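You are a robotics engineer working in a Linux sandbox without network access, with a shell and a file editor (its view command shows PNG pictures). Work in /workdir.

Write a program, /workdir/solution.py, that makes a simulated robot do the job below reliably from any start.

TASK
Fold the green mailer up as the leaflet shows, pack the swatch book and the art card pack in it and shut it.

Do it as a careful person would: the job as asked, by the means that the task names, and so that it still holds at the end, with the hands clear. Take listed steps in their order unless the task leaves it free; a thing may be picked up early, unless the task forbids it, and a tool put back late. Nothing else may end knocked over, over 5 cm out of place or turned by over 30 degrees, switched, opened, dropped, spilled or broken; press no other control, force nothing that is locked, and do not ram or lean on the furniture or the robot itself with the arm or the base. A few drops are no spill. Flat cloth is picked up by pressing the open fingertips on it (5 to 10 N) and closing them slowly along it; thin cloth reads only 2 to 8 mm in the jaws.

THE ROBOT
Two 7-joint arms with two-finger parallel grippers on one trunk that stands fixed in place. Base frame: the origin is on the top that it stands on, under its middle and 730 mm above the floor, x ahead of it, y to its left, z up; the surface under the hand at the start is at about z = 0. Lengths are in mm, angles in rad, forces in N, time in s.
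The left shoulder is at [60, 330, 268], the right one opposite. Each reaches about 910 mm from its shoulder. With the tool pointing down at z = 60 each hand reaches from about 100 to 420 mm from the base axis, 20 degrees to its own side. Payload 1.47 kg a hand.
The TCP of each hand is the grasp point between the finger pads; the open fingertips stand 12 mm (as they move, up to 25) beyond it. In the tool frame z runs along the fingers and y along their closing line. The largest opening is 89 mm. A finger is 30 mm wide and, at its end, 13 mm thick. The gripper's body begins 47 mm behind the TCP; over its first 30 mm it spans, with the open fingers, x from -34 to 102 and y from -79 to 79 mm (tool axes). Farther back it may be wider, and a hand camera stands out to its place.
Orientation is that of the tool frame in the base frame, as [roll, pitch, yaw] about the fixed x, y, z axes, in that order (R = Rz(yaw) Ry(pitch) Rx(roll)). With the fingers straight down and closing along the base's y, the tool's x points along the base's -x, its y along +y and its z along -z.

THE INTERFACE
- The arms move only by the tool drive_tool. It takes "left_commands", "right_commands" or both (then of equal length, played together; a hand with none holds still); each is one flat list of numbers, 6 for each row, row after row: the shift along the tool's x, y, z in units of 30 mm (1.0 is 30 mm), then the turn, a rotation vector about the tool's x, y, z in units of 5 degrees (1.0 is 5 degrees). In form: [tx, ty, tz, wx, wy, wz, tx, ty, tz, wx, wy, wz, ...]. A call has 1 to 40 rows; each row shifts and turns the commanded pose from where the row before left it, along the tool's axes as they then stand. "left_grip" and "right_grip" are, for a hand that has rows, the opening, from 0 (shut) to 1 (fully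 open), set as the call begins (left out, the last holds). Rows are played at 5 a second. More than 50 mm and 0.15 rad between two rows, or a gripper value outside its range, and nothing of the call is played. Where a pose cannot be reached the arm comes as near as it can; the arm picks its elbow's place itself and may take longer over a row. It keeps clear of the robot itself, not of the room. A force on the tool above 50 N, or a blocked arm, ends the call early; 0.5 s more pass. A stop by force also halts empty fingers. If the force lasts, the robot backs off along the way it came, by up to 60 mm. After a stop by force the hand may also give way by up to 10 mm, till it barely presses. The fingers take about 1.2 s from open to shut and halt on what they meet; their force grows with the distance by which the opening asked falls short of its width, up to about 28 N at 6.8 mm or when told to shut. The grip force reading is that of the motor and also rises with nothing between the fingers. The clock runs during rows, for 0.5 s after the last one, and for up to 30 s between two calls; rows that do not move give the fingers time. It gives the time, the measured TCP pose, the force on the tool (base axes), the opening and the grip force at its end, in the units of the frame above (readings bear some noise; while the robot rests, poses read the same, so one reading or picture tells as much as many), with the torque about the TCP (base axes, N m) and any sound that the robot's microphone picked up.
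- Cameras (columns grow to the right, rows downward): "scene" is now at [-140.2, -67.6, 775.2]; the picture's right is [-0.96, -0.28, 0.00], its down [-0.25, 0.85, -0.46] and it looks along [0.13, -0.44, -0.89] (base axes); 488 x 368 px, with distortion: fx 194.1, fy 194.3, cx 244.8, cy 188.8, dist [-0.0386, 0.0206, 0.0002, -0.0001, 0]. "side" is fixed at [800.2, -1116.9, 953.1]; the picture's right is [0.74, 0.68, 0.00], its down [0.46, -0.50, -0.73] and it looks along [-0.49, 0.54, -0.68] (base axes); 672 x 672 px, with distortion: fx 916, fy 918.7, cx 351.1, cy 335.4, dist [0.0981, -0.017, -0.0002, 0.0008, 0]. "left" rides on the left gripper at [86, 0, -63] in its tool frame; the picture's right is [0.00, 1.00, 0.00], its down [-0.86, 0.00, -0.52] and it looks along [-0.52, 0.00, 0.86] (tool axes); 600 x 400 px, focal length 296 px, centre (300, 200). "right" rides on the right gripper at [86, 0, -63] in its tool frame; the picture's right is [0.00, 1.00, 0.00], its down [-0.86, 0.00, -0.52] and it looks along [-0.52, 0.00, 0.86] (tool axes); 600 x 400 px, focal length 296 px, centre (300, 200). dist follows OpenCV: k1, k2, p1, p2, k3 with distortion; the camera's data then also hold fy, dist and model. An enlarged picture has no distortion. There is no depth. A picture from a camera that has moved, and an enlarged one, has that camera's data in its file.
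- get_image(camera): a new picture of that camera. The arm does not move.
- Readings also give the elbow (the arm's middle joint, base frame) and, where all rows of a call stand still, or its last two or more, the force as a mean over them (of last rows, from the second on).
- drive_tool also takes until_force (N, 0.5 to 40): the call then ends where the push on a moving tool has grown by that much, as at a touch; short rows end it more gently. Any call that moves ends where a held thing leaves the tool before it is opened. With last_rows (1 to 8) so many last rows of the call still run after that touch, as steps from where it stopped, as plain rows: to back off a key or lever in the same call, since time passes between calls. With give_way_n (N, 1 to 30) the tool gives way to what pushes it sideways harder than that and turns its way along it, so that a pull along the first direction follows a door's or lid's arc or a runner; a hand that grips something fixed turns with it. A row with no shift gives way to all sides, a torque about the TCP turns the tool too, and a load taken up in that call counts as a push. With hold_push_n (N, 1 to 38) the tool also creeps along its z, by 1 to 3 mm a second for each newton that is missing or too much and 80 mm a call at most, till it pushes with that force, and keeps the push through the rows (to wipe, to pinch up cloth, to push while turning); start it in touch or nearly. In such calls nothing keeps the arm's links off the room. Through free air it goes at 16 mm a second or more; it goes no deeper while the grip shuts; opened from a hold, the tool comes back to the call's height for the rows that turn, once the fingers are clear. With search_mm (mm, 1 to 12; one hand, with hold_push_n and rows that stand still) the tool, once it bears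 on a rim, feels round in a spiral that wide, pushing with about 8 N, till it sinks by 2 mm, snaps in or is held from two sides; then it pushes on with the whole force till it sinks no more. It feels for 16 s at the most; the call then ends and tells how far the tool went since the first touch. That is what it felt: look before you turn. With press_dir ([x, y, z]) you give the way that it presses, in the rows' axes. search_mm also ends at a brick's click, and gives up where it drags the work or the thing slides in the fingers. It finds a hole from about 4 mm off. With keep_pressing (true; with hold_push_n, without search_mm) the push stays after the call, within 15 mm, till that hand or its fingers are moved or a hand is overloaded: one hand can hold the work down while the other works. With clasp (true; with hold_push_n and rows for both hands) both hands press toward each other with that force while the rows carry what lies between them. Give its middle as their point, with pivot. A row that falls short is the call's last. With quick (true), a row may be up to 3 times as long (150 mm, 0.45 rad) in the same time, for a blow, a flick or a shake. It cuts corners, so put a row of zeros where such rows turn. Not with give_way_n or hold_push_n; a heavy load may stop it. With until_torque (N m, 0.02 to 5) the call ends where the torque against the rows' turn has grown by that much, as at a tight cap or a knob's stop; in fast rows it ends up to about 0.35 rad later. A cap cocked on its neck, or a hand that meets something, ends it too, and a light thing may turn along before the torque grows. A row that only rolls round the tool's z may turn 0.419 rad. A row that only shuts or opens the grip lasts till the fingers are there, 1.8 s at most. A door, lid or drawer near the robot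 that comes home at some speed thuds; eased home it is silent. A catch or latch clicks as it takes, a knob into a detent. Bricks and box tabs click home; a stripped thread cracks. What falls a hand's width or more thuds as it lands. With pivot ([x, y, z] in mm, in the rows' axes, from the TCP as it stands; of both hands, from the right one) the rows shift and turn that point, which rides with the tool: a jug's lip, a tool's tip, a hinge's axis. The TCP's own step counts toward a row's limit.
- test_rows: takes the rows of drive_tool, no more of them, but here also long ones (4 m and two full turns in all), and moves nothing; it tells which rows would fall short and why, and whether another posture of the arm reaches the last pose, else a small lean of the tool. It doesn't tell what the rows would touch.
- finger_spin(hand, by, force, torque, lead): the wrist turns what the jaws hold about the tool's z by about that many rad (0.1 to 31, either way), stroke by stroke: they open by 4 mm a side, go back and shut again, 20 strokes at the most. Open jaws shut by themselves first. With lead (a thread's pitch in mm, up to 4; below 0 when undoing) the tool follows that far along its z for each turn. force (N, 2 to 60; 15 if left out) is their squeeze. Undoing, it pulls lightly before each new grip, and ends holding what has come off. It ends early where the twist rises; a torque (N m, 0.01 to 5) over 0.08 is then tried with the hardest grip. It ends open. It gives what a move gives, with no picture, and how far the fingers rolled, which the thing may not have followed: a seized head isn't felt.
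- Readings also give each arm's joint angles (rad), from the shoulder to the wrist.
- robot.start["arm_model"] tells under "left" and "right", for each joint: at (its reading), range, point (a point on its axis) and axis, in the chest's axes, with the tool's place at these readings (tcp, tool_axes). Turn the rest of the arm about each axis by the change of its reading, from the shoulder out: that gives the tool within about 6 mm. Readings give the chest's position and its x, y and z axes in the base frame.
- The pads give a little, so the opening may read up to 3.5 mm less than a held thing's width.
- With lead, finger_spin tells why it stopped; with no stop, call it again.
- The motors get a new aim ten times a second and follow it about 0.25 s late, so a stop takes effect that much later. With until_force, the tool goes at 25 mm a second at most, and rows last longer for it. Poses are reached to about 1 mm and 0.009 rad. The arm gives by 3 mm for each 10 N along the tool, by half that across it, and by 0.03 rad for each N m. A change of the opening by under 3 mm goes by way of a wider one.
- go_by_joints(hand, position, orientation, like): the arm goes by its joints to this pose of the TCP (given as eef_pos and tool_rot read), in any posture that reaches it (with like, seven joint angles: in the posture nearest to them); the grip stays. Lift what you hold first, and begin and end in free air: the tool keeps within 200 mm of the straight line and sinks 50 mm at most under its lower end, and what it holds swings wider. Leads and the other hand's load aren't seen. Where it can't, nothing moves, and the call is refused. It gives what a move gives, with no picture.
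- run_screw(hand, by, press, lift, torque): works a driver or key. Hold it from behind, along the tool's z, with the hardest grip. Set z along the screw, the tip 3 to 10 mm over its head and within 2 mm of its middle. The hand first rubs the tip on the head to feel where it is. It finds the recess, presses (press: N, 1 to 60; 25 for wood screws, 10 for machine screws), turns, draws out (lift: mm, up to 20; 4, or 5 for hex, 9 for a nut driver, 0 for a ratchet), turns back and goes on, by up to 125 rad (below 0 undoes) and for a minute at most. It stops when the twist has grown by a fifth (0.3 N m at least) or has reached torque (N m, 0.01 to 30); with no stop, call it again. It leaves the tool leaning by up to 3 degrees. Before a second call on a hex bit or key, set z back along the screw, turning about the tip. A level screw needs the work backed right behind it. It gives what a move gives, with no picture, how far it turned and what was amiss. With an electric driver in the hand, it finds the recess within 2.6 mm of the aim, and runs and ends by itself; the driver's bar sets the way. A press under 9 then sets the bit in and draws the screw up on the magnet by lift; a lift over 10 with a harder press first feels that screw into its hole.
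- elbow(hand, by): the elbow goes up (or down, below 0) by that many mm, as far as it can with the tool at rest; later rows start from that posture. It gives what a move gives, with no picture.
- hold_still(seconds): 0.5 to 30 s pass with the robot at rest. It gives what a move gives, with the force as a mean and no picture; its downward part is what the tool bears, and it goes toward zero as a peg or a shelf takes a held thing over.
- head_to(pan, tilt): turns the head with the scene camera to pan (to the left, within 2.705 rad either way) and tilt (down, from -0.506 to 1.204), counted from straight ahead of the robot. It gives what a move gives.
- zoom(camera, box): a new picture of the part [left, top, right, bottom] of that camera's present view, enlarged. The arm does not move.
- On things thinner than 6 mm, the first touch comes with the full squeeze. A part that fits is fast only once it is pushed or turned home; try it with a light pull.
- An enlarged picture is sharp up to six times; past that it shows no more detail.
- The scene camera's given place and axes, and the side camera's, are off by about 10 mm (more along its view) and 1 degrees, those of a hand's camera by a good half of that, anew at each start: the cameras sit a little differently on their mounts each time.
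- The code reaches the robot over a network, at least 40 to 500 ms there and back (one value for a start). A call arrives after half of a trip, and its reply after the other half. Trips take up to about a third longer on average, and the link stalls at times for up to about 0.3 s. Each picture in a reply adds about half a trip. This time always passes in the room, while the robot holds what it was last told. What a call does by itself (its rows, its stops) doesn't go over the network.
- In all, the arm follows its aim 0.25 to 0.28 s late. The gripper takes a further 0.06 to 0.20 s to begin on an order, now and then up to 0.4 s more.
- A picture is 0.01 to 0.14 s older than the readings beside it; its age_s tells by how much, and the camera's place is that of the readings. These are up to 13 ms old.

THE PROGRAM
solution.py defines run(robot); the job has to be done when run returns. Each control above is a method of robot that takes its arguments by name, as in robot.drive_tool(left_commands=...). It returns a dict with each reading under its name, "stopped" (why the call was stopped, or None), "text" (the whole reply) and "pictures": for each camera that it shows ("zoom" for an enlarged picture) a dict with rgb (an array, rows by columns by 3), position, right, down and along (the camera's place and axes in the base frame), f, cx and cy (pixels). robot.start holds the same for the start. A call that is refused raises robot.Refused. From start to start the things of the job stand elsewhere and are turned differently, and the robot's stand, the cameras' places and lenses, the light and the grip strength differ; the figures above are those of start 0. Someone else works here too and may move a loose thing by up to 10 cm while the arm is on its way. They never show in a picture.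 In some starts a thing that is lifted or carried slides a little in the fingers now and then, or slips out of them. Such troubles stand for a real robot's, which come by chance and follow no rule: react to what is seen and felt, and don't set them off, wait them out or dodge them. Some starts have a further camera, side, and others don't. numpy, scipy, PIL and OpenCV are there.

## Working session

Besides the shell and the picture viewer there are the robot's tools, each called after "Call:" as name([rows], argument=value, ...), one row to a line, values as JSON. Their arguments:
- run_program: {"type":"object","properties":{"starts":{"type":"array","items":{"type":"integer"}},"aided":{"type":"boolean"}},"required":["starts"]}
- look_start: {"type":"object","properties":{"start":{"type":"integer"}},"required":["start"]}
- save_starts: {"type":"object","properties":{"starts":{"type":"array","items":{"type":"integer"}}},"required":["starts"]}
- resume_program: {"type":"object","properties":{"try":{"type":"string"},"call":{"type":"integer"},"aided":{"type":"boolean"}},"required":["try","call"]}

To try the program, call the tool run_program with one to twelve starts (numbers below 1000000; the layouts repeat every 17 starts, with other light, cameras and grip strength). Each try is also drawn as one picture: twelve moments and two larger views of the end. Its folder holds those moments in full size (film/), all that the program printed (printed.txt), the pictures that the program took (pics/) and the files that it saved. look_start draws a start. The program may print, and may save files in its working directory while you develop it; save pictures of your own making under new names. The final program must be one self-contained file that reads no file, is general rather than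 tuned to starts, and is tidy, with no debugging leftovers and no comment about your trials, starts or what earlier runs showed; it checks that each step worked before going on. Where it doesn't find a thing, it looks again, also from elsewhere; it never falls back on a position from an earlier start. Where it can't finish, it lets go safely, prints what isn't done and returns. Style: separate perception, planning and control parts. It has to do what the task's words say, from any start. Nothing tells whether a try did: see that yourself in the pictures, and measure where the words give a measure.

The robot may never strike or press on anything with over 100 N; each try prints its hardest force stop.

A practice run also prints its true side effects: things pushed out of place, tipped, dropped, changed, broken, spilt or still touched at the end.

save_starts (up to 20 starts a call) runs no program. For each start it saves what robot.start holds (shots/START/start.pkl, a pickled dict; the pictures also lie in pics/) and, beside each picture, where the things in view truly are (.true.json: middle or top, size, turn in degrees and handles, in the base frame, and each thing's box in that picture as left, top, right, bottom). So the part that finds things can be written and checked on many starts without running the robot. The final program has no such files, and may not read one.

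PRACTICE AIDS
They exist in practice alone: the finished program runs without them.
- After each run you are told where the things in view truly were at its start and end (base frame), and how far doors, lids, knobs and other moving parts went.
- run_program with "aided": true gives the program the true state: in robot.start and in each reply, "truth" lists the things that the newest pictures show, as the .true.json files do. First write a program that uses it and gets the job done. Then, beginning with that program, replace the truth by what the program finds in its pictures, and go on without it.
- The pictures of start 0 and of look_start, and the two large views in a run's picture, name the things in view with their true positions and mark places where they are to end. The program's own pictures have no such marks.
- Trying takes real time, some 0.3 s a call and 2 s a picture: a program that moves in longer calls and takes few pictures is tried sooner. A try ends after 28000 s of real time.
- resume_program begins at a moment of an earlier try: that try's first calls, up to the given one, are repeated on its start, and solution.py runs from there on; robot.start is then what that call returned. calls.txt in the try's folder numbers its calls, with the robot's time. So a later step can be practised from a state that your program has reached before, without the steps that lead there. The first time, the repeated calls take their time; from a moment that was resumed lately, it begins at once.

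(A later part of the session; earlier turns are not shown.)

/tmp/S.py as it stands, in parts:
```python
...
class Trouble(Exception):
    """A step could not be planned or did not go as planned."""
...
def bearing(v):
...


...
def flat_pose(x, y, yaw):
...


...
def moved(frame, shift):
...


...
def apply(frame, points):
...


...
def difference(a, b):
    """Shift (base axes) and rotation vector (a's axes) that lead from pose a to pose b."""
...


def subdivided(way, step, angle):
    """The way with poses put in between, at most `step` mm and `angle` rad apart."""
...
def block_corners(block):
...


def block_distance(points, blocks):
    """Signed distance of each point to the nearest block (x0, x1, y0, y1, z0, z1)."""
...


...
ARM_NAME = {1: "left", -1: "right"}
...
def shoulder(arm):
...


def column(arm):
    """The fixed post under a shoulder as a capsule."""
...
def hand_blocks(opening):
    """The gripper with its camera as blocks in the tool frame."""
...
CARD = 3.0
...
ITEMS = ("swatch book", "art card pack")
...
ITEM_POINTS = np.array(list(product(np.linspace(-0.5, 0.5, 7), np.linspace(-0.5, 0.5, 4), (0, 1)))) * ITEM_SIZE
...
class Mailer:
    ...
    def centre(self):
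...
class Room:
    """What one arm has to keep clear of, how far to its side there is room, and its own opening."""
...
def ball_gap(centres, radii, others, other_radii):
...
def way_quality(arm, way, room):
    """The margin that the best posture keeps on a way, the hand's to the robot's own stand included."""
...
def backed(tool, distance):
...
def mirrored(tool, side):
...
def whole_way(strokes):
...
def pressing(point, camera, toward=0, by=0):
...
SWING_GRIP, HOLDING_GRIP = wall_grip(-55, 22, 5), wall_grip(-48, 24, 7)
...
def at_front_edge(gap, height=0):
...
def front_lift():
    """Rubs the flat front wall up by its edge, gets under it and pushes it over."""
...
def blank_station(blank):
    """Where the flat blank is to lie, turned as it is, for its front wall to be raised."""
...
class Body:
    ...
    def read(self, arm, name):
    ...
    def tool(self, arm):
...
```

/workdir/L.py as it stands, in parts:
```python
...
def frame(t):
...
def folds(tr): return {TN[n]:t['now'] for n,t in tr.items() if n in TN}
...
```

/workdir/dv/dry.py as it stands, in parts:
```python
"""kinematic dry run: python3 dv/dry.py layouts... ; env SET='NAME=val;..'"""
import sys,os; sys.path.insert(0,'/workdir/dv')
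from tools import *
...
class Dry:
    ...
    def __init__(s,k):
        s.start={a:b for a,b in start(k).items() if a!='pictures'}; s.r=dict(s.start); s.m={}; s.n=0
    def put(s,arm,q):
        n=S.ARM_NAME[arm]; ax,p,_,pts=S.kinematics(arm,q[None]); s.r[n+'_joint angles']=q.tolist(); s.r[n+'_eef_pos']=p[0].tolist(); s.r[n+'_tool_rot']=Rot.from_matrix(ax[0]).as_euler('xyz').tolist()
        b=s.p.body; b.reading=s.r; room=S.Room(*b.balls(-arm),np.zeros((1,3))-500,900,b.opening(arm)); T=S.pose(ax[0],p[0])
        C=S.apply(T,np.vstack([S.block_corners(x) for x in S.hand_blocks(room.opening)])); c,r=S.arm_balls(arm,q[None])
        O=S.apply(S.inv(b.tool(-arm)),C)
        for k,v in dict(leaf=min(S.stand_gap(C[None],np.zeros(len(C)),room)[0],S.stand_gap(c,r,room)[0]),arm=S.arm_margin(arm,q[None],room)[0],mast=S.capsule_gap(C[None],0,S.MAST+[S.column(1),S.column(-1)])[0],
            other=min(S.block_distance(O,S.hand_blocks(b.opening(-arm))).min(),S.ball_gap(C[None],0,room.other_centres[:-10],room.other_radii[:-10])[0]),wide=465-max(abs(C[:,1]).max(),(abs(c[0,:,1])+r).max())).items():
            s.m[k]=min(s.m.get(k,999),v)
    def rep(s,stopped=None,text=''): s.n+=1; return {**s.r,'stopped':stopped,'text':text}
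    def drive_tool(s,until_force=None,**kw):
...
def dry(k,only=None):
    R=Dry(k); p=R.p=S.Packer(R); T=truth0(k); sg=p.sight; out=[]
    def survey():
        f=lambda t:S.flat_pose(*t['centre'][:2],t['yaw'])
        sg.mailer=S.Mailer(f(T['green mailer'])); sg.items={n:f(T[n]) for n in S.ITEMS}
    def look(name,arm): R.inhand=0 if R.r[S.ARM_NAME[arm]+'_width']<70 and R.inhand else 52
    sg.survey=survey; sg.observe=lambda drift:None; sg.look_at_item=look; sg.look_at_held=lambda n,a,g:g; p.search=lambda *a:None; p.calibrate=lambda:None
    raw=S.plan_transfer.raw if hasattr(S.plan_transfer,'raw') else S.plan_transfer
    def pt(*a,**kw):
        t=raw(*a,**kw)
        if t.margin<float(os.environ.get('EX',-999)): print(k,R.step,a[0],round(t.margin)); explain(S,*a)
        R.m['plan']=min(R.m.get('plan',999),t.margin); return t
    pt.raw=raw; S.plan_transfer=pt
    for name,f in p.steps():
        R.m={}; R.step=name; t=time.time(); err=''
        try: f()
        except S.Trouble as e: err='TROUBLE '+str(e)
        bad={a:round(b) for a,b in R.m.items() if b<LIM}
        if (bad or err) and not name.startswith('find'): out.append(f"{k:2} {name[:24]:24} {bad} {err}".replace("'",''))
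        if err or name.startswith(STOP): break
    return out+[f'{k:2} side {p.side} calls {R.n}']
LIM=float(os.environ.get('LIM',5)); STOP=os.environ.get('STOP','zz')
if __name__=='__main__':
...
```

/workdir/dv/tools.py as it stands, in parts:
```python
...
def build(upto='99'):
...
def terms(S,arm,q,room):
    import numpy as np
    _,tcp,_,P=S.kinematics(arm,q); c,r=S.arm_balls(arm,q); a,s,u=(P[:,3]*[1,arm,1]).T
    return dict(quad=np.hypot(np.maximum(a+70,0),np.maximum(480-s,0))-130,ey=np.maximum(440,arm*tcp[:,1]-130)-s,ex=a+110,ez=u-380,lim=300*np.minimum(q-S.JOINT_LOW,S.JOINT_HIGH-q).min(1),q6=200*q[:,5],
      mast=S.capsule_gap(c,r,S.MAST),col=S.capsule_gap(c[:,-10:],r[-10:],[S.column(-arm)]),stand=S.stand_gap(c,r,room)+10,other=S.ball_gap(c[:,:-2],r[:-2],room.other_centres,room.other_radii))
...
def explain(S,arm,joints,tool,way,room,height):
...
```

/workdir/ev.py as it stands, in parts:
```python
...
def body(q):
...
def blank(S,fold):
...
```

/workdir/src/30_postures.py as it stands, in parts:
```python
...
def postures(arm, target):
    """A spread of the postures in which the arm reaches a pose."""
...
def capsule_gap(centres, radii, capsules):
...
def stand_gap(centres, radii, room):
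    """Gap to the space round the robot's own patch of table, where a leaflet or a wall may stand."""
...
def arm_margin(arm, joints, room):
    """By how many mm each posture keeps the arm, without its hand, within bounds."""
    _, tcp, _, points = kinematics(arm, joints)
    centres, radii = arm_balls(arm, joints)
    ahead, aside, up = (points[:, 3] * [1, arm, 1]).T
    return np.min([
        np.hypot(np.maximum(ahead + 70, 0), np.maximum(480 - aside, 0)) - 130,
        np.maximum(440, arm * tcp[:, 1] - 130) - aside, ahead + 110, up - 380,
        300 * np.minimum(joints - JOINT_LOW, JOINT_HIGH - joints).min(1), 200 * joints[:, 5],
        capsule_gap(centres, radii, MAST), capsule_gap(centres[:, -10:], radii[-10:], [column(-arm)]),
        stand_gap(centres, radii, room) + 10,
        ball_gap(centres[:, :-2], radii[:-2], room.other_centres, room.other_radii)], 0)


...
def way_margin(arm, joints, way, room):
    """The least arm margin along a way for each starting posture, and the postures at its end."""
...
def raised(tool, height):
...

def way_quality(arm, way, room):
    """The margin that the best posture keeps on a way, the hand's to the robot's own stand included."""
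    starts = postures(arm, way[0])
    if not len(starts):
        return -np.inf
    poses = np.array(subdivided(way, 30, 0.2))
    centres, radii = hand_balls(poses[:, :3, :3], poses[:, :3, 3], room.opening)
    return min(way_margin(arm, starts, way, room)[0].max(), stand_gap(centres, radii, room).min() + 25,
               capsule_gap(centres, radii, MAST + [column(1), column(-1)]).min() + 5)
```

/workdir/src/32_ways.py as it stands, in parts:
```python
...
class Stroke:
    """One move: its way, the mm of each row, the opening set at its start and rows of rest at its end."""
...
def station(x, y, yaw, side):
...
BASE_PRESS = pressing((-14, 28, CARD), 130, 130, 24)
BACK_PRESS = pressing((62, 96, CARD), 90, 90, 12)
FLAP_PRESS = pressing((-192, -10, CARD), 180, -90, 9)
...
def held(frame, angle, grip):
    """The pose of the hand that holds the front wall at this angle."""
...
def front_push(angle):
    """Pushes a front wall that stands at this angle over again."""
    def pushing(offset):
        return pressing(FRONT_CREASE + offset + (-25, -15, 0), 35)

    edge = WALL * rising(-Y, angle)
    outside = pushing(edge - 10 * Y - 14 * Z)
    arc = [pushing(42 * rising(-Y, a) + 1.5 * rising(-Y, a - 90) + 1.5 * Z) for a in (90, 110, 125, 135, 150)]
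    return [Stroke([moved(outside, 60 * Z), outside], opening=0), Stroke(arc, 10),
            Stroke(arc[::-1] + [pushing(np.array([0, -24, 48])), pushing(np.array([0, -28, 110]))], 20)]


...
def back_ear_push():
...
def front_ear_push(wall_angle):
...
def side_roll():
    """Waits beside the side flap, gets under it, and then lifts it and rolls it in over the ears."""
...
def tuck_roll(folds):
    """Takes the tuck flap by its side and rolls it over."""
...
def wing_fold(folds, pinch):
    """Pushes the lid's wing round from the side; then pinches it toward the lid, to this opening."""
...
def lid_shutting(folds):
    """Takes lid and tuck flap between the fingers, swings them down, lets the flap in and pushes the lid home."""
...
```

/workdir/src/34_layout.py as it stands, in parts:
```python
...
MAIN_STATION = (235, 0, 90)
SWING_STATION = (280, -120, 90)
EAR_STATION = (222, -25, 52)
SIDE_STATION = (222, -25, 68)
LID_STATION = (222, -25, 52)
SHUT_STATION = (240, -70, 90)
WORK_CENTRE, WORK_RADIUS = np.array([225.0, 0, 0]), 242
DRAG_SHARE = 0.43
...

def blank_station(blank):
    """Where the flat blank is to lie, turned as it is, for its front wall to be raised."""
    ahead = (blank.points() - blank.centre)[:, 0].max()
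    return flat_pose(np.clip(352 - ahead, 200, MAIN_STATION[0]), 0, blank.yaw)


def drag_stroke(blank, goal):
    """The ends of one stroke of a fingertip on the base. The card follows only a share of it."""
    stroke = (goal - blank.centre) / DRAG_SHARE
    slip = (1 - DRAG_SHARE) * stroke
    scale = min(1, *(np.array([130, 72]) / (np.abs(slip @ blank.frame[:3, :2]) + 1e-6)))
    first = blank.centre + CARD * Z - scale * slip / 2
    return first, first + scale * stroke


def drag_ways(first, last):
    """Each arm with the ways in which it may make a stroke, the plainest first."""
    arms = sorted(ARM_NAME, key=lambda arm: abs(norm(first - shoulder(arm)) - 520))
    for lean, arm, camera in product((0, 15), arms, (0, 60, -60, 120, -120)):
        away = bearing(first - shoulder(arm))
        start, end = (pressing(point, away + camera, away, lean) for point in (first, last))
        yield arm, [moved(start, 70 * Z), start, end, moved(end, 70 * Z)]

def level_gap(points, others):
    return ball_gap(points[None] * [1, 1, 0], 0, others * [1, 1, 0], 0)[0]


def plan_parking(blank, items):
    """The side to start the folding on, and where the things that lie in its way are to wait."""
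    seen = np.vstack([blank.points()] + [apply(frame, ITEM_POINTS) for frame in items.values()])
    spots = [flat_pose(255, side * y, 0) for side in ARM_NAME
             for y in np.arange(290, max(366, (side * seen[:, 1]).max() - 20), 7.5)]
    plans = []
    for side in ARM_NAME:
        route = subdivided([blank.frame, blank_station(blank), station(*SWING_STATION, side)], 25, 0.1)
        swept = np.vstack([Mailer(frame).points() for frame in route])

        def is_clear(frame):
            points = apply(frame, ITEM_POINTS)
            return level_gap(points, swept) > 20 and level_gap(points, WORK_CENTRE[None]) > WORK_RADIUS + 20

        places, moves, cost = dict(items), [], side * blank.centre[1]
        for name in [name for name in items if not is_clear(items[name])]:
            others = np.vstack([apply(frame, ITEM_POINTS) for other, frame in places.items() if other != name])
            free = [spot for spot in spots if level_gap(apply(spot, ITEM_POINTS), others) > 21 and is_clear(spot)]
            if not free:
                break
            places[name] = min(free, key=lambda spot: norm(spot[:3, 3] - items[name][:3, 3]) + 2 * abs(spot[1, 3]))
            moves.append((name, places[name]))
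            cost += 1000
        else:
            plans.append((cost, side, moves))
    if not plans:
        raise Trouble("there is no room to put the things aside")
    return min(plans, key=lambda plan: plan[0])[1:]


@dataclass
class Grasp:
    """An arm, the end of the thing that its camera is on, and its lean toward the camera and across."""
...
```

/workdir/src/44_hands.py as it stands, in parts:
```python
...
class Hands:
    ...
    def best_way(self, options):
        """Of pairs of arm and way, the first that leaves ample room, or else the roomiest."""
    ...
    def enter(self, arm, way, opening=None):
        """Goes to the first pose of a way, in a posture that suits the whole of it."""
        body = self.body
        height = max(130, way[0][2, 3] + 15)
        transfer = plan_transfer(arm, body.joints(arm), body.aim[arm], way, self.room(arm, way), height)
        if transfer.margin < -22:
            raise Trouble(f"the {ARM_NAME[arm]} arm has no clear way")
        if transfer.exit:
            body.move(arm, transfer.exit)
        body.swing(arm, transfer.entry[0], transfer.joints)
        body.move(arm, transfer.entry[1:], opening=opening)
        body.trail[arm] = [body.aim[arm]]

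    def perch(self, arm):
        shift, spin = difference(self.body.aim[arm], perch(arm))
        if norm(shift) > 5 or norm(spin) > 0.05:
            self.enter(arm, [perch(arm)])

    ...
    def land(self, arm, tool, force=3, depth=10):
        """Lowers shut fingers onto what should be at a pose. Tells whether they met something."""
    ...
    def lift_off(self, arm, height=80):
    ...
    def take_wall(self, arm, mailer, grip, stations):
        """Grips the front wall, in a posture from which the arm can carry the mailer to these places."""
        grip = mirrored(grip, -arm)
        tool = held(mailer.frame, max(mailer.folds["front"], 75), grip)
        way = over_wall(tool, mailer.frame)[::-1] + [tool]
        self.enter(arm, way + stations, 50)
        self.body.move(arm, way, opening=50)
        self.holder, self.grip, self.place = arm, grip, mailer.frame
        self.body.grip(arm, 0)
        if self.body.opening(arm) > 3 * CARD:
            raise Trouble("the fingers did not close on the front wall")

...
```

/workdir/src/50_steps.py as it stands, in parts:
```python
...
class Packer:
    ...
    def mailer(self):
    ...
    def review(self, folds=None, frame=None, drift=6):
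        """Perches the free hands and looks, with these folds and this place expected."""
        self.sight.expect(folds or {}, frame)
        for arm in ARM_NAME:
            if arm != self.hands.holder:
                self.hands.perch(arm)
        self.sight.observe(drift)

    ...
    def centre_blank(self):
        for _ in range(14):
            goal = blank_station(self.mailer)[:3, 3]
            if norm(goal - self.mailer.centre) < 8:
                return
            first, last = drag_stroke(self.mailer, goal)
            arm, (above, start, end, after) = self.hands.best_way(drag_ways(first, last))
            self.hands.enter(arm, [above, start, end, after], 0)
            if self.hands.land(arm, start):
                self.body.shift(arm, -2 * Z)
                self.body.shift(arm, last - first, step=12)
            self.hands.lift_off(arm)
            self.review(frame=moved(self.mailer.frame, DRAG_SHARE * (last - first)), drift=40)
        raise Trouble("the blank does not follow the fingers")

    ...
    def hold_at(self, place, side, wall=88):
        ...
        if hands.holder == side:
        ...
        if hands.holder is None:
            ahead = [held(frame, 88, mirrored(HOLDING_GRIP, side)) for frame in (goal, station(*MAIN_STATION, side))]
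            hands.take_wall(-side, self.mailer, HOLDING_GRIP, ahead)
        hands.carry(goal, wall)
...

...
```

```bash
cd /workdir && cat > /tmp/h.py <<'EOF'
import sys; sys.path.insert(0,'/workdir/dv')
from tools import *
import numpy as np, itertools
S=build('34')
def cloud(w):
    return np.vstack([np.stack(np.meshgrid(*[np.linspace(B[2*i],B[2*i+1],int((B[2*i+1]-B[2*i])/16)+2) for i in range(3)]),-1).reshape(-1,3) for B in S.hand_blocks(w)])
C=cloud(0); B=np.vstack([S.hand_blocks(0),[[-45,45,-45,45,-300,-160]]])
lift=S.subdivided([S.at_front_edge(7)]+S.whole_way(S.front_lift()),25,0.3)
room=S.Room(np.array([[0,0,-900.]]),np.array([1.]),np.zeros((1,3))-500,465,0)
C=np.vstack([C,[(45*np.cos(a),45*np.sin(a),z) for a in np.linspace(0,6.28,12) for z in(-170,-200,-240,-280)]])
def gap(P):
    c=S.apply(P,C); return min(S.block_distance(S.apply(S.inv(T),c),B).min() for T in lift)
print('old',gap(S.BASE_PRESS))
res=[]
for x,y,cam,tw,by in itertools.product((-14,),(28,42),(130,160,190),(70,90,110,130),(10,17,24)):
    P=S.pressing((x,y,3),cam,tw,by); g=gap(P)
    if g<0: continue
    q=[]
    for yaw in(90,80,67,54,-14):
        F=S.blank_station(S.Mailer(S.flat_pose(0,0,yaw))); T=F@P
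        q.append(round(S.way_quality(-1,[S.moved(T,70*S.Z),T],room)))
    res.append((min(min(q[:4]),g*2),x,y,cam,tw,by,round(g),q))
for r in sorted(res)[::-1][:12]: print(r[1:])
for yaw in(90,100,113,126,80,67,54,-14,194):
    F=S.blank_station(S.Mailer(S.flat_pose(0,0,yaw))); print(yaw,F[0,3].round(),round(S.way_quality(1,[F@T for T in lift],room)),[round(S.way_quality(-1,[S.moved(F@P,70*S.Z),F@P],room)) for P in(S.BASE_PRESS,S.pressing((-14,42,3),160,90,17))])
EOF
python3 /tmp/h.py
```

```text
old 27.478208466705414
(-14, 28, 160, 130, 10, 11, [31, 24, 22, -3, 48])
(-14, 28, 160, 70, 10, 1, [31, 29, 22, -6, 65])
(-14, 28, 160, 130, 17, 21, [2, 16, 12, -7, 43])
(-14, 28, 160, 110, 10, 12, [30, 24, 24, -7, 54])
(-14, 28, 190, 110, 17, 2, [18, 7, -8, 3, 26])
(-14, 28, 160, 90, 10, 8, [30, 26, 22, -8, 59])
(-14, 28, 190, 130, 17, 5, [-4, 11, -10, -3, 17])
(-14, 42, 190, 110, 10, 4, [3, 0, -12, 5, 32])
(-14, 42, 190, 130, 10, 3, [24, 3, -13, 0, 26])
(-14, 42, 160, 130, 10, 24, [19, 12, 14, -15, 51])
(-14, 42, 190, 90, 24, 0, [3, -16, -15, 1, 57])
(-14, 28, 190, 110, 24, 11, [22, 0, -16, -1, 33])
90 235.0 13 [-36, 8]Traceback (most recent call last):
  File "/tmp/h.py", line 25, in <module>
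    F=S.blank_station(S.Mailer(S.flat_pose(0,0,yaw))); print(yaw,F[0,3].round(),round(S.way_quality(1,[F@T for T in lift],room)),[round(S.way_quality(-1,[S.moved(F@P,70*S.Z),F@P],room)) for P in(S.BASE_PRESS,S.pressing((-14,42,3),160,90,17))])
                                                                                                                                  ~~~~~^^^^^^^^^^^^^^^^^^^^^^^^^^^^^^^^^^^^^^^^^^^^^^^^^^
OverflowError: cannot convert float infinity to integer
```

```bash
cd /workdir && sed -i 's/^BASE_PRESS = .*/BASE_PRESS = pressing((-14, 32, CARD), 160, 125, 12)/' src/32_ways.py; export OMP_NUM_THREADS=1 OPENBLAS_NUM_THREADS=1; time EX=-10 LIM=10 python3 dv/dry.py 6 5
```

```text
6 crease the back wall 1 -21
  from [359. 188. 381.] to [348.  69. 129.] [-0.2 -0.1 -1. ] x [-0.1  1.  -0.1]
  own -30 {'ex': (-30, 28)} 34 hand {} swing 45
  own -30 {'ex': (-30, 29)} 35 hand {} swing 45
  own -17 {'ex': (-17, 19), 'stand': (26, 30)} 36 hand {} swing -57
6 crease the back wall -1 -10
  from [ 359. -188.  381.] to [179.  58.  87.] [ 0.2 -0.  -1. ] x [-1.   0.  -0.2]
  own 1 {'quad': (15, 12), 'ex': (5, 13), 'mast': (19, 4), 'other': (1, 0)} 14 hand {} swing -41
  own 1 {'quad': (15, 13), 'ex': (5, 14), 'mast': (19, 5), 'other': (1, 1)} 15 hand {} swing -41
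  own -4 {'quad': (9, 14), 'ex': (11, 15), 'mast': (21, 6), 'other': (-4, 1)} 16 hand {} swing -35
 6 put the things aside     {wide: 1} 
 6 raise the front wall     {plan: -1, leaf: -16, arm: 3, wide: -13} 
 6 crease the back wall     {plan: -21, leaf: -1, arm: -17, mast: -14} 
 6 stand the long walls up  {plan: 2, leaf: -12, arm: 0, other: -16} 
 6 fold the right ears in   {leaf: -18, arm: -83} 
 6 roll the right side in   {leaf: -22, other: 9} 
 6 fold the left ears in    {leaf: -8} 
 6 roll the left side in    {leaf: -22, other: 9} 
 6 pack the swatch book     {wide: -82} 
 6 fold the tuck flap       {leaf: 8, wide: 8} 
 6 fold the right wing      {wide: 10} 
 6 fold the left wing       {wide: 10} 
 6 side -1 calls 308
 5 put the things aside     {} TROUBLE there is no room to put the things aside
 5 side 1 calls 4
real	0m49.146s
user	0m46.057s
sys	0m4.033s
```

```bash
cd /workdir && python3 - <<'EOF'
s=open('/workdir/dv/dry.py').read()
s=s.replace("""            s.m[k]=min(s.m.get(k,999),v)
""","""            if v<s.m.get(k,999):
                s.m[k]=v; s.why[k]=f"{n[0]}{p[0].round().astype(int).tolist()}".replace(' ','')+(min(terms(S,arm,q[None],room).items(),key=lambda t:t[1][0])[0] if k=='arm' else '')
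""").replace("s.m={}; s.n=0","s.m={}; s.why={}; s.n=0").replace("bad={a:round(b) for a,b in R.m.items() if b<LIM}","bad=' '.join(f\"{a}={b:.0f}{R.why.get(a,'') if WHY else ''}\" for a,b in R.m.items() if b<LIM)").replace("LIM=float(","WHY=os.environ.get('WHY','1')=='1'; LIM=float(")
open('/workdir/dv/dry.py','w').write(s)
EOF
export OMP_NUM_THREADS=1 OPENBLAS_NUM_THREADS=1; LIM=10 python3 dv/dry.py 6 11
```

```text
 6 put the things aside     wide=1r[373,-124,296] 
 6 raise the front wall     plan=-1 leaf=-16l[371,27,28] arm=3r[313,-80,211]quad wide=-13r[284,-55,182] 
 6 crease the back wall     plan=-21 leaf=-1l[338,177,48] arm=-17l[253,177,153]ex mast=-14r[179,18,69] 
 6 stand the long walls up  plan=2 leaf=-12r[385,145,64] arm=0r[409,91,166]other other=-16l[359,188,404] 
 6 fold the right ears in   leaf=-18l[346,171,48] arm=-83l[224,91,48]lim 
 6 roll the right side in   leaf=-22r[326,-221,27] other=9r[276,-45,113] 
 6 fold the left ears in    leaf=-8l[357,13,47] 
 6 roll the left side in    leaf=-22l[326,221,27] other=9l[276,45,113] 
 6 pack the swatch book     wide=-82r[334,-426,156] 
 6 fold the tuck flap       leaf=8r[277,-143,183] wide=8r[277,-143,183] 
 6 fold the right wing      wide=10r[254,-173,177] 
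 6 fold the left wing       wide=10l[254,173,177] 
 6 side -1 calls 308
11 bring the blank before t plan=3 arm=4l[171,-202,97]other other=-4l[171,-202,97] 
11 raise the front wall     plan=-18 arm=-21l[181,33,17]lim wide=-26l[181,30,130] 
11 crease the back wall     plan=-19 leaf=-1r[338,-177,48] arm=-16r[253,-177,153]ex mast=-14l[179,-18,69] 
11 stand the long walls up  plan=2 leaf=-12l[385,-145,64] other=-3l[91,-130,175] 
11 fold the left ears in    leaf=-18r[346,-171,48] arm=-83r[224,-91,48]lim 
11 roll the left side in    leaf=-22l[326,221,27] other=9l[276,45,113] 
11 fold the right ears in   leaf=-8r[357,-13,47] 
11 roll the right side in   leaf=-22r[326,-221,27] other=9r[276,-45,113] 
11 pack the swatch book     wide=-151r[270,-530,93] 
11 fold the tuck flap       leaf=8l[277,143,183] wide=8l[277,143,183] 
11 fold the left wing       wide=10l[254,173,177] 
11 fold the right wing      wide=10r[254,-173,177] 
11 side 1 calls 317
```

```bash
cd /workdir && python3 - <<'EOF'
def sub(f,*pairs):
    s=open(f).read()
    for a,b in pairs:
        assert a in s,a
        s=s.replace(a,b)
    open(f,'w').write(s)
open('/workdir/dv/sub.py','w').write('''def sub(f,*pairs):
    f='/workdir/'+f; s=open(f).read()
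    for a,b in pairs:
        assert s.count(a)==1,(s.count(a),a)
        s=s.replace(a,b)
    open(f,'w').write(s)
''')
sub('src/30_postures.py',("ahead + 110","ahead + 150"))
sub('dv/tools.py',("ex=a+110","ex=a+150"))
sub('src/32_ways.py',("pressing((62, 96, CARD)","pressing((62, 88, CARD)"),("(-25, -15, 0), 35)","(-25, -16, 0), 50)"),("edge - 10 * Y","edge - 9 * Y"))
sub('src/34_layout.py',("np.clip(352 - ahead, 200, MAIN_STATION[0])","np.clip(342 - ahead, 205, MAIN_STATION[0])"))
sub('src/44_hands.py',('max(mailer.folds["front"], 75)','min(mailer.folds["front"] + 9, 88)'))
sub('src/50_steps.py',("""        for arm in ARM_NAME:
            if arm != self.hands.holder:""","""        for arm in sorted(ARM_NAME, key=lambda arm: arm * self.body.tool(arm)[1, 3]):
            if arm != self.hands.holder:"""))
sub('dv/dry.py',("if k=='arm' else '')","+str(q.round(1)).replace('  ',' ') if k=='arm' else '')"))
EOF
cat > /tmp/st.py <<'EOF'
import sys; sys.path.insert(0,'/workdir/dv')
from tools import *
import numpy as np, itertools
S=build('34')
room=S.Room(np.array([[0,0,-900.]]),np.array([1.]),np.zeros((1,3))-500,465,0)
def corners(strokes):
    out=[];o=0
    for s in strokes:
        o=o if s.opening is None else s.opening
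        C=np.vstack([S.block_corners(x) for x in S.hand_blocks(o)]); out+=[S.apply(P,C) for P in s.way]
    return np.vstack(out)
f={'back':85,'lid':0,'tuck':0}
H=lambda *a:[S.held(np.eye(4),x,S.HOLDING_GRIP) for x in a]
J={'ear':(S.back_ear_push()+S.front_ear_push(80),H(88,104,80),[(x,y,w) for x in(205,220) for y in(-25,-55) for w in(45,52,60)]),
 'side':(sum(S.side_roll(),[])+[S.Stroke([S.RIM_PRESS])],H(88),[(x,y,w) for x in(205,220) for y in(-40,-65) for w in(68,74,80)]),
 'lid':(S.tuck_roll(f)+S.wing_fold(f,18),H(88),[(x,y,w) for x in(205,220) for y in(-25,-55) for w in(45,52,60)]),
 'shut':(S.lid_shutting(f),None,[(x,y,90) for x in(210,225,240) for y in(-40,-70,-110)])}
for n in sys.argv[1:]:
    st,h,cands=J[n]; C=corners(st); way=S.whole_way(st)
    for c in cands:
        F=S.station(*c,1); P=S.apply(F,C)
        q=lambda arm,w:round(max(-99,S.way_margin(arm,S.postures(arm,F@w[0]),[F@T for T in w],room)[0].max(initial=-99)))
        print(n,c,'leaf %.0f mast %.0f'%(S.stand_gap(P[None],0,room)[0],S.capsule_gap(P[None],0,S.MAST+[S.column(1),S.column(-1)])[0]),'work',q(1,way),'hold',h and q(-1,h))
EOF
export OMP_NUM_THREADS=1 OPENBLAS_NUM_THREADS=1; (python3 /tmp/st.py ear side > /tmp/a &  python3 /tmp/st.py lid shut >/tmp/b; wait); paste /tmp/a /tmp/b;  STOP=fold LIM=5 python3 dv/dry.py 6 11
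```

```text
ear (205, -25, 45) leaf -4 mast 103 work 55 hold -99	lid (205, -25, 45) leaf 31 mast 109 work -37 hold -99
ear (205, -25, 52) leaf 3 mast 83 work 54 hold -99	lid (205, -25, 52) leaf 53 mast 86 work -55 hold -99
ear (205, -25, 60) leaf 3 mast 61 work -99 hold 6	lid (205, -25, 60) leaf 81 mast 57 work -79 hold 68
ear (205, -55, 45) leaf -4 mast 119 work 57 hold -99	lid (205, -55, 45) leaf 31 mast 104 work -69 hold -99
ear (205, -55, 52) leaf 3 mast 104 work 57 hold -99	lid (205, -55, 52) leaf 53 mast 94 work -85 hold -99
ear (205, -55, 60) leaf 3 mast 84 work -99 hold -99	lid (205, -55, 60) leaf 81 mast 72 work -99 hold -99
ear (220, -25, 45) leaf -16 mast 114 work 45 hold -99	lid (220, -25, 45) leaf 19 mast 121 work -36 hold -99
ear (220, -25, 52) leaf -9 mast 94 work 46 hold 4	lid (220, -25, 52) leaf 41 mast 99 work -55 hold 64
ear (220, -25, 60) leaf -9 mast 71 work -99 hold 18	lid (220, -25, 60) leaf 69 mast 70 work -78 hold 84
ear (220, -55, 45) leaf -16 mast 134 work 45 hold -99	lid (220, -55, 45) leaf 19 mast 118 work -69 hold -99
ear (220, -55, 52) leaf -9 mast 114 work 46 hold -99	lid (220, -55, 52) leaf 41 mast 107 work -85 hold -99
ear (220, -55, 60) leaf -9 mast 93 work 19 hold -99	lid (220, -55, 60) leaf 69 mast 84 work -99 hold -99
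side (205, -40, 68) leaf -9 mast 123 work 62 hold 67	shut (210, -40, 90) leaf 55 mast 70 work 26 hold None
side (205, -40, 74) leaf 12 mast 118 work 50 hold 86	shut (210, -70, 90) leaf 55 mast 85 work 47 hold None
side (205, -40, 80) leaf 35 mast 92 work -99 hold 92	shut (210, -110, 90) leaf 55 mast 69 work 74 hold None
side (205, -65, 68) leaf -9 mast 125 work 60 hold -99	shut (225, -40, 90) leaf 43 mast 84 work 28 hold None
side (205, -65, 74) leaf 12 mast 120 work 58 hold -99	shut (225, -70, 90) leaf 43 mast 97 work 51 hold None
side (205, -65, 80) leaf 35 mast 98 work -99 hold 78	shut (225, -110, 90) leaf 43 mast 78 work 62 hold None
side (220, -40, 68) leaf -21 mast 137 work 43 hold 86	shut (240, -40, 90) leaf 31 mast 98 work 34 hold None
side (220, -40, 74) leaf 0 mast 133 work 70 hold 95	shut (240, -70, 90) leaf 31 mast 108 work 50 hold None
side (220, -40, 80) leaf 23 mast 107 work -99 hold 100	shut (240, -110, 90) leaf 31 mast 87 work 50 hold None
side (220, -65, 68) leaf -21 mast 139 work 43 hold 26	
side (220, -65, 74) leaf 0 mast 134 work 71 hold 79	
side (220, -65, 80) leaf 23 mast 113 work -99 hold 88	
 6 put the things aside     wide=1r[373,-124,296] 
 6 raise the front wall     leaf=-8l[361,27,28] 
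 6 crease the back wall     plan=1 leaf=-1l[338,177,48] mast=-8r[187,18,69] 
 6 stand the long walls up  plan=2 leaf=-6r[385,145,64] other=-3r[91,130,175] 
 6 fold the right ears in   leaf=-11r[359,-10,45] arm=-41l[224,91,48]lim[ 0.2 -0.4 1.1 2.9 0.3 0.4 3.2] 
 6 side -1 calls 117
11 bring the blank before t plan=3 arm=4l[172,-202,97]other[ 1.3 0.4 0.1 1.9 -0.1 0.8 0. ] other=-5l[172,-202,97] 
11 raise the front wall     plan=2 
11 crease the back wall     plan=-11 leaf=-1r[338,-177,48] arm=-4l[187,-58,130]other[-0.1 -0.7 1.4 2.4 0.7 0.9 -2.3] mast=-8l[187,-18,69] 
11 stand the long walls up  plan=2 leaf=-6l[385,-145,64] other=-3l[91,-130,175] 
11 fold the left ears in    leaf=-11l[359,10,45] arm=-41r[224,-91,48]lim[ 0.2 -0.4 1.1 2.9 0.3 0.4 3.2] 
11 side 1 calls 125
```

```bash
cd /workdir && python3 - <<'EOF'
s=open('/tmp/st.py').read()
s=s.replace("for x in(205,220) for y in(-25,-55) for w in(45,52,60)]),\n 'side'","for x in(212,222) for y in(-25,0,20) for w in(48,52,56)]),\n 'side'")
s=s.replace("h and q(-1,h))","[q(-1,[S.inv(F)@S.station(*z,1)@h[0]]+h) for z in(S.MAIN_STATION,S.SWING_STATION)])").replace("S.tuck_roll(f)+S.wing_fold(f,18),H(88),[(x,y,w) for x in(205,220) for y in(-25,-55) for w in(45,52,60)]","S.tuck_roll(f),H(88),[(x,y,w) for x in(222,240) for y in(-25,0,-50) for w in(45,52,60)]")
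open('/tmp/st.py','w').write(s)
EOF
export OMP_NUM_THREADS=1 OPENBLAS_NUM_THREADS=1; (python3 /tmp/st.py ear > /tmp/a &  python3 /tmp/st.py lid >/tmp/b; wait); paste /tmp/a /tmp/b
```

```text
ear (212, -25, 48) leaf -6 mast 100 work 51 hold [24, 28]	lid (222, -25, 45) leaf 22 mast 132 work -17 hold [62, 57]
ear (212, -25, 52) leaf -3 mast 88 work 49 hold [43, 36]	lid (222, -25, 52) leaf 46 mast 112 work 18 hold [68, 72]
ear (212, -25, 56) leaf -3 mast 77 work 22 hold [49, 43]	lid (222, -25, 60) leaf 77 mast 92 work 21 hold [74, 72]
ear (212, 0, 48) leaf -6 mast 83 work 51 hold [23, 10]	lid (222, 0, 45) leaf 22 mast 114 work -17 hold [77, 72]
ear (212, 0, 52) leaf -3 mast 72 work 51 hold [38, 30]	lid (222, 0, 52) leaf 46 mast 97 work 18 hold [86, 72]
ear (212, 0, 56) leaf -3 mast 60 work 12 hold [52, 52]	lid (222, 0, 60) leaf 77 mast 74 work 17 hold [91, 72]
ear (212, 20, 48) leaf -6 mast 70 work 47 hold [21, 18]	lid (222, -50, 45) leaf 22 mast 138 work -17 hold [50, 47]
ear (212, 20, 52) leaf -3 mast 60 work 49 hold [27, 25]	lid (222, -50, 52) leaf 46 mast 127 work 18 hold [56, 59]
ear (212, 20, 56) leaf -3 mast 49 work -99 hold [50, 33]	lid (222, -50, 60) leaf 77 mast 111 work 29 hold [66, 68]
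ear (222, -25, 48) leaf -14 mast 108 work 43 hold [33, 33]	lid (240, -25, 45) leaf 7 mast 144 work -31 hold [81, 72]
ear (222, -25, 52) leaf -11 mast 96 work 45 hold [47, 46]	lid (240, -25, 52) leaf 32 mast 126 work 3 hold [87, 72]
ear (222, -25, 56) leaf -11 mast 84 work 46 hold [59, 54]	lid (240, -25, 60) leaf 63 mast 104 work 37 hold [93, 72]
ear (222, 0, 48) leaf -14 mast 91 work 43 hold [27, 18]	lid (240, 0, 45) leaf 7 mast 127 work -31 hold [91, 72]
ear (222, 0, 52) leaf -11 mast 80 work 45 hold [47, 31]	lid (240, 0, 52) leaf 32 mast 112 work 3 hold [93, 72]
ear (222, 0, 56) leaf -11 mast 68 work 20 hold [63, 53]	lid (240, 0, 60) leaf 63 mast 88 work 15 hold [93, 72]
ear (222, 20, 48) leaf -14 mast 78 work 43 hold [29, 27]	lid (240, -50, 45) leaf 7 mast 154 work -31 hold [60, 63]
ear (222, 20, 52) leaf -11 mast 68 work 45 hold [36, 34]	lid (240, -50, 52) leaf 32 mast 142 work 3 hold [67, 70]
ear (222, 20, 56) leaf -11 mast 57 work 15 hold [51, 43]	lid (240, -50, 60) leaf 63 mast 122 work 45 hold [76, 72]
```

```bash
cd /workdir && python3 - <<'EOF'
import sys; sys.path.insert(0,'dv')
from sub import sub
s=open('src/34_layout.py').read()
a=s.index('def plan_parking'); b=s.index('@dataclass\nclass Grasp')
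s=s[:a]+'''def items_gap(frame, other):
    return level_gap(apply(frame, ITEM_POINTS), apply(other, ITEM_POINTS))


def plan_parking(blank, items):
    """The side to start the folding on, and in order the things that have to be moved, each with its spot."""
    seen = np.vstack([blank.points()] + [apply(frame, ITEM_POINTS) for frame in items.values()])
    spots = [flat_pose(255, side * y, 0) for side in ARM_NAME
             for y in np.arange(290, np.clip((side * seen[:, 1]).max() - 25, 366, 480), 15)]
    plans = []
    for side in ARM_NAME:
        route = [blank.frame, blank_station(blank)] + [station(*place, side) for place in (SWING_STATION, SIDE_STATION)]
        swept = np.vstack([Mailer(frame).points() for frame in subdivided(route, 25, 0.1)])

        def is_clear(frame):
            points = apply(frame, ITEM_POINTS)
            return level_gap(points, swept) > 20 and level_gap(points, WORK_CENTRE[None]) > WORK_RADIUS + 20

        free = [spot for spot in spots if is_clear(spot)]
        choices = {name: [frame] * is_clear(frame) + free for name, frame in items.items()}
        for first, second in (ITEMS, ITEMS[::-1]):
            for one, other in product(choices[first], choices[second]):
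                moves = [(name, spot) for name, spot in ((first, one), (second, other)) if spot is not items[name]]
                if not moves or min(items_gap(one, other), items_gap(one, items[second])) > 21:
                    cost = sum(1000 + norm(spot[:3, 3] - items[name][:3, 3]) + 2 * abs(spot[1, 3]) for name, spot in moves)
                    plans.append((cost + side * blank.centre[1], side, moves))
    if not plans:
        raise Trouble("there is no room to put the things aside")
    return min(plans, key=lambda plan: plan[0])[1:]


'''+s[b:]
open('src/34_layout.py','w').write(s)
sub('src/34_layout.py',("EAR_STATION = (222, -25, 52)","EAR_STATION = (213, -25, 52)"),("SIDE_STATION = (222, -25, 68)","SIDE_STATION = (212, -45, 73)"),("LID_STATION = (222, -25, 52)","LID_STATION = (222, -30, 55)"),("SHUT_STATION = (240, -70, 90)","SHUT_STATION = (235, -75, 90)"),("[frame] * is_clear(frame)","[frame] * int(is_clear(frame))"))
sub('src/50_steps.py',("""            ahead = [held(frame, 88, mirrored(HOLDING_GRIP, side)) for frame in (goal, station(*MAIN_STATION, side))]
""","""            ahead = [held(frame, angle, mirrored(HOLDING_GRIP, side)) for frame, angle in (
                (goal, wall), (goal, 80), (station(*SIDE_STATION, side), 88), (station(*MAIN_STATION, side), 88))]
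"""))
sub('src/34_layout.py',("level_gap(points, others):\n    return ball_gap(points[None] * [1, 1, 0], 0, others * [1, 1, 0], 0)[0]","level_gap(points, others):\n    return ball_gap(points[None] * [1, 1, 0], 0, others * [1, 1, 0], 0)[0]"))
EOF
export OMP_NUM_THREADS=1 OPENBLAS_NUM_THREADS=1; time STOP=crease WHY=0 LIM=0 python3 dv/dry.py | grep -v "leaf=-[0-9] *$"
```

```text
 0 put the things aside     plan=-64 wide=-264 TROUBLE the right arm has no clear way
 0 side 1 calls 11
 1 crease the back wall     leaf=-1 mast=-8 
 1 side 1 calls 90
 2 bring the blank before t wide=-42 
 2 crease the back wall     plan=-2 leaf=-1 mast=-8 
 2 side 1 calls 99
 3 put the things aside     mast=-7 
 3 crease the back wall     plan=-5 leaf=-1 mast=-8 
 3 side 1 calls 90
 4 bring the blank before t  TROUBLE neither hand has room
 4 side 1 calls 19
 5 put the things aside     wide=-2 
 5 raise the front wall     plan=-16 arm=-14 
 5 crease the back wall     plan=-19 leaf=-1 arm=-14 mast=-8 
 5 side -1 calls 85
 6 crease the back wall     leaf=-1 mast=-8 
 6 side -1 calls 71
 7 put the things aside     plan=-12 arm=-14 other=-23 wide=-18 
 7 crease the back wall     plan=-5 leaf=-1 mast=-8 
 7 side 1 calls 71
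 8 bring the blank before t leaf=-3 wide=-56 
 8 crease the back wall     plan=-12 leaf=-1 arm=-5 mast=-8 
 8 side 1 calls 98
 9 put the things aside     plan=-11 arm=-14 other=-7 wide=-11 
 9 raise the front wall     plan=-3 
 9 crease the back wall     plan=-14 leaf=-1 arm=-7 mast=-8 
 9 side 1 calls 81
10 put the things aside     other=-24 
10 bring the blank before t wide=-145 
10 crease the back wall     leaf=-1 mast=-8 
10 side 1 calls 107
11 bring the blank before t other=-5 
11 crease the back wall     plan=-11 leaf=-1 arm=-4 mast=-8 
11 side 1 calls 79
12 put the things aside     leaf=-21 mast=-6 
12 crease the back wall     plan=-5 leaf=-1 mast=-8 
12 side 1 calls 90
13 raise the front wall     plan=-3 
13 crease the back wall     plan=-13 leaf=-1 arm=-6 mast=-8 
13 side 1 calls 88
14 bring the blank before t wide=-25 
14 crease the back wall     leaf=-1 mast=-8 
14 side 1 calls 98
15 bring the blank before t wide=-146 
15 raise the front wall     plan=-3 
15 crease the back wall     plan=-13 leaf=-1 arm=-6 mast=-8 
15 side -1 calls 107
16 bring the blank before t wide=-7 
16 crease the back wall     plan=-7 leaf=-1 mast=-8 
16 side 1 calls 88
real	2m14.326s
user	3m55.333s
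sys	0m24.017s
```

```bash
cd /workdir && export OMP_NUM_THREADS=1 OPENBLAS_NUM_THREADS=1; EX=-9 STOP=crease LIM=-9 python3 dv/dry.py 0 5 7 10 12 9 | cut -c1-200 | awk '!/^  own/ || !s[$2 $3 $4]++'
```

```text
5 raise the front wall 1 -16
  from [359. 188. 381.] to [303.  98.  94.] [ 0.  0. -1.] x [-0.8 -0.6  0. ]
  own -26 {'quad': (-26, 33), 'lim': (-9, 12), 'stand': (5, 33)} 34 hand {} swing -503
5 crease the back wall 1 -19
  from [359. 188. 381.] to [244. 108. 132.] [-0.  -0.1 -1. ] x [-0.6  0.8 -0.1]
  own -29 {'ex': (-29, 3), 'ez': (29, 29), 'mast': (24, 10)} 35 hand {} swing -2
  own -24 {'ex': (-24, 4)} 36 hand {} swing 24
  own -22 {'ex': (-22, 4)} 36 hand {} swing 22
9 put the things aside -1 -11
  from [ 38. 115. 141.] to [255. 290. 141.] [ 0.  0. -1.] x [-1.  0.  0.]
  own 8 {'ez': (14, 6), 'mast': (10, 6), 'other': (8, 1)} 7 hand {'mast': 22} swing -16
9 crease the back wall 1 -14
  from [359. 188. 381.] to [187. -58.  87.] [ 0.2 -0.  -1. ] x [-1.   0.  -0.2]
  own -7 {'ex': (12, 11), 'mast': (-6, 4), 'other': (-7, 0)} 14 hand {} swing -23
  own -8 {'ex': (11, 13), 'mast': (-7, 6), 'other': (-8, 1)} 16 hand {} swing -24
 0 put the things aside     plan=-64 wide=-264r[99,-639,61] TROUBLE the right arm has no clear way
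 0 side 1 calls 11
 5 raise the front wall     plan=-16 arm=-14l[241,109,137]ex[ 0.1 -1.  0.8 2.9 0.9 1. -2.3] 
 5 crease the back wall     plan=-19 arm=-14l[219,86,95]ex[-0.2 -1.  1.2 2.8 1.1 1.1 2.3] 
 5 side -1 calls 85
 7 put the things aside     plan=-12 arm=-14r[246,236,136]other[ 1.3 0.7 -0.1 1.3 0.2 1.3 -1.2] other=-23r[96,168,117] wide=-18r[371,-125,321] 
 7 side 1 calls 71
10 put the things aside     other=-24l[86,-155,188] 
10 bring the blank before t wide=-145r[259,-511,97] 
10 side 1 calls 107
12 put the things aside     leaf=-21l[344,273,69] 
12 side 1 calls 90
 9 put the things aside     plan=-11 arm=-14r[260,261,180]other[ 1.4 0.7 -0.2 1.2 0.2 1.4 -1.6] wide=-11r[370,-121,319] 
 9 crease the back wall     plan=-14 
 9 side 1 calls 81
```

```bash
cd /workdir && python3 - <<'EOF'
import sys; sys.path.insert(0,'dv')
from sub import sub
s=open('src/34_layout.py').read()
a=s.index('def blank_station'); b=s.index('def level_gap')
s=s[:a]+'''def blank_station(blank):
    """Where the flat blank is to lie, turned as it is, for its front wall to be raised."""
    ahead = (blank.points() - blank.centre)[:, 0].max()
    return flat_pose(np.clip(342 - ahead, 205, MAIN_STATION[0]), 90 * blank.frame[1, 1], blank.yaw)


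def drag_ways(blank, goal):
    """Arms and ways for one stroke of a fingertip on the blank, which follows only a share of it."""
    stroke = (goal - blank.centre) / DRAG_SHARE
    slip = (1 - DRAG_SHARE) * stroke
    scale = min(1, *(np.array([130, 72]) / (np.abs(slip @ blank.frame[:3, :2]) + 1e-6)))
    for spot, lean in product(((0, 0), (135, 0), (-135, 0), (0, 165)), (0, 15)):
        first = apply(blank.frame, (*spot, CARD)) - scale * slip / 2
        arms = sorted(ARM_NAME, key=lambda arm: abs(norm(first - shoulder(arm)) - 520))
        for arm, camera in product(arms, (0, 60, -60, 120, -120)):
            away = bearing(first - shoulder(arm))
            start, end = (pressing(point, away + camera, away, lean) for point in (first, first + scale * stroke))
            yield arm, [moved(start, 70 * Z), start, end, moved(end, 70 * Z)]


'''+s[b:]
open('src/34_layout.py','w').write(s)
sub('src/34_layout.py',("""        def is_clear(frame):
            points = apply(frame, ITEM_POINTS)
            return level_gap(points, swept) > 20 and level_gap(points, WORK_CENTRE[None]) > WORK_RADIUS + 20

        free = [spot for spot in spots if is_clear(spot)]
        choices = {name: [frame] * int(is_clear(frame)) + free for name, frame in items.items()}
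""","""        def is_clear(frame, lies_there=False):
            points = apply(frame, ITEM_POINTS)
            needed = min(20, level_gap(points, blank.points()) - 3) if lies_there else 20
            return level_gap(points, swept) > needed and level_gap(points, WORK_CENTRE[None]) > WORK_RADIUS + 20

        free = [spot for spot in spots if is_clear(spot)]
        choices = {name: [frame] + free if is_clear(frame, True) else free for name, frame in items.items()}
"""))
sub('src/50_steps.py',("""            first, last = drag_stroke(self.mailer, goal)
            arm, (above, start, end, after) = self.hands.best_way(drag_ways(first, last))
            self.hands.enter(arm, [above, start, end, after], 0)
            if self.hands.land(arm, start):
                self.body.shift(arm, -2 * Z)
                self.body.shift(arm, last - first, step=12)
            self.hands.lift_off(arm)
            self.review(frame=moved(self.mailer.frame, DRAG_SHARE * (last - first)), drift=40)
""","""            arm, way = self.hands.best_way(drag_ways(self.mailer, goal))
            stroke = (way[2] - way[1])[:3, 3]
            self.hands.enter(arm, way, 0)
            if self.hands.land(arm, way[1]):
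                self.body.shift(arm, -2 * Z)
                self.body.shift(arm, stroke, step=12)
            self.hands.lift_off(arm)
            self.review(frame=moved(self.mailer.frame, DRAG_SHARE * stroke), drift=40)
"""))
sub('src/30_postures.py',('''def way_quality(''','''def high_perch(arm):
    """Where an idle hand waits while the other one reaches over to its side."""
    return moved(perch(arm), (0, 90 * arm, 110))


def way_quality('''))
sub('src/44_hands.py',("""        height = max(130, way[0][2, 3] + 15)
""","""        if min(arm * tool[1, 3] for tool in way) < -115 and self.is_at(-arm, perch(-arm)):
            self.enter(-arm, [high_perch(-arm)])
        height = max(130, way[0][2, 3] + 15) if len(way) > 1 else 0
"""),("""    def perch(self, arm):
        shift, spin = difference(self.body.aim[arm], perch(arm))
        if norm(shift) > 5 or norm(spin) > 0.05:
""","""    def is_at(self, arm, tool):
        shift, spin = difference(self.body.aim[arm], tool)
        return norm(shift) < 6 and norm(spin) < 0.05

    def perch(self, arm):
        if not self.is_at(arm, perch(arm)):
"""))
sub('dv/dry.py',("explain(S,*a)\n","explain(S,*a); sys.stdout.flush()\n"))
EOF
export OMP_NUM_THREADS=1 OPENBLAS_NUM_THREADS=1; STOP=crease LIM=-9 python3 dv/dry.py 0 4 5 7 10 9 11 13| cut -c1-200 | grep -v calls
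```

```text
 0 bring the blank before t wide=-76r[251,-455,39] 
 0 raise the front wall     plan=-36 TROUBLE the right arm has no clear way
 4 raise the front wall     plan=-79 TROUBLE the right arm has no clear way
 5 put the things aside     wide=-11l[346,359,150] 
 5 raise the front wall     plan=-42 TROUBLE the right arm has no clear way
 7 raise the front wall     plan=-47 TROUBLE the right arm has no clear way
10 put the things aside     plan=-11 other=-30l[86,-155,188] 
10 bring the blank before t wide=-145r[259,-511,97] 
 9 put the things aside     plan=-12 other=-21r[255,290,165] 
 9 crease the back wall     plan=-10 
11 raise the front wall     plan=-29 TROUBLE the left arm has no clear way
13 crease the back wall     plan=-13 
```

```bash
cd /workdir && cat > /tmp/h.py <<'EOF'
import sys; sys.path.insert(0,'/workdir/dv')
from tools import *
import numpy as np, itertools
S=build('34')
lift=[S.moved(S.at_front_edge(7),70*S.Z)]+S.whole_way(S.front_lift())
room=S.Room(np.array([[0,0,-900.]]),np.array([1.]),np.zeros((1,3))-500,465,0)
def q(arm,w): return round(max(-99,S.way_quality(arm,w,room)))
for yaw in map(int,sys.argv[1:]):
  for x in(205,226):
    out=[]
    for y in(-60,-30,0,30,60):
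        F=S.flat_pose(x,y,yaw); r=[]
        for s in(1,-1):
            P=F@S.mirrored(S.BASE_PRESS,s); G=S.mirrored(S.SWING_GRIP,s); T=S.held(F,85,G)
            r.append('%d,%d,%d'%(q(s,[F@S.mirrored(T,s) for T in lift]),q(-s,[S.moved(P,110*S.Z),P]),q(-s,[S.backed(T,85),T,S.held(S.station(*S.SWING_STATION,s),90,G)])))
        out.append('%d: %s / %s'%(y,*r))
    print(yaw,x,' | '.join(out))
EOF
export OMP_NUM_THREADS=1 OPENBLAS_NUM_THREADS=1; python3 /tmp/h.py 90 102 114 >/tmp/a & python3 /tmp/h.py 126 150 194 > /tmp/b; wait; cat /tmp/a /tmp/b
```

```text
90 205 -60: 39,-93,40 / 7,22,40 | -30: 39,-27,40 / 15,3,40 | 0: 32,-4,40 / 32,-4,40 | 30: 15,3,40 / 39,-27,40 | 60: 7,22,40 / 39,-93,40
90 226 -60: 22,-35,40 / 20,37,40 | -30: 22,-13,40 / 22,22,40 | 0: 22,3,40 / 22,3,40 | 30: 22,22,40 / 22,-13,40 | 60: 20,37,40 / 22,-35,40
102 205 -60: 38,-99,40 / -5,5,40 | -30: 30,-28,40 / 13,17,40 | 0: 13,0,40 / 33,1,40 | 30: 18,-1,40 / 33,-20,40 | 60: 27,10,40 / 33,-42,40
102 226 -60: 31,-64,40 / -3,24,40 | -30: 31,-10,40 / 10,34,40 | 0: 22,-3,40 / 16,15,40 | 30: 10,20,40 / 16,-18,40 | 60: 29,28,40 / 16,-31,40
114 205 -60: 22,-99,40 / -38,-18,40 | -30: 27,-20,40 / -32,-4,40 | 0: 11,0,40 / -17,16,40 | 30: 18,8,40 / 33,-1,34 | 60: 0,8,40 / 33,-35,21
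114 226 -60: 28,-99,40 / -56,2,40 | -30: 30,-10,40 / -24,13,40 | 0: 33,11,40 / 16,25,40 | 30: 38,15,40 / 16,1,40 | 60: 23,28,40 / 16,-34,40
126 205 -60: 4,-99,40 / -42,-25,40 | -30: 19,-9,40 / -11,-27,32 | 0: -1,6,40 / 34,-7,25 | 30: -6,4,40 / 37,12,11 | 60: -43,17,40 / 37,-9,-99
126 226 -60: 21,-99,40 / -35,-6,40 | -30: 6,3,40 / 4,-8,40 | 0: 21,18,40 / 20,6,40 | 30: 12,11,40 / 20,17,28 | 60: -5,24,40 / 20,-8,-10
150 205 -60: -10,-43,40 / 53,19,-99 | -30: -33,10,40 / 53,-9,-99 | 0: -44,27,40 / 53,-32,-43 | 30: -55,32,40 / 53,-30,-99 | 60: -99,53,40 / 53,-6,-99
150 226 -60: 5,14,40 / 36,27,-99 | -30: -21,23,40 / 36,3,-17 | 0: -22,43,40 / 36,-13,-5 | 30: -41,37,40 / 36,-12,-99 | 60: -74,68,40 / 36,5,-99
194 205 -60: -20,57,40 / 44,70,-99 | -30: -45,51,40 / 62,58,-99 | 0: -99,65,40 / 82,54,-99 | 30: -99,75,40 / 82,41,-99 | 60: -99,75,40 / 73,22,-99
194 226 -60: -17,59,40 / 63,88,-99 | -30: -17,59,40 / 65,78,-99 | 0: -99,59,40 / 65,75,-99 | 30: -99,59,40 / 65,57,-99 | 60: -99,59,40 / 65,40,-99
```

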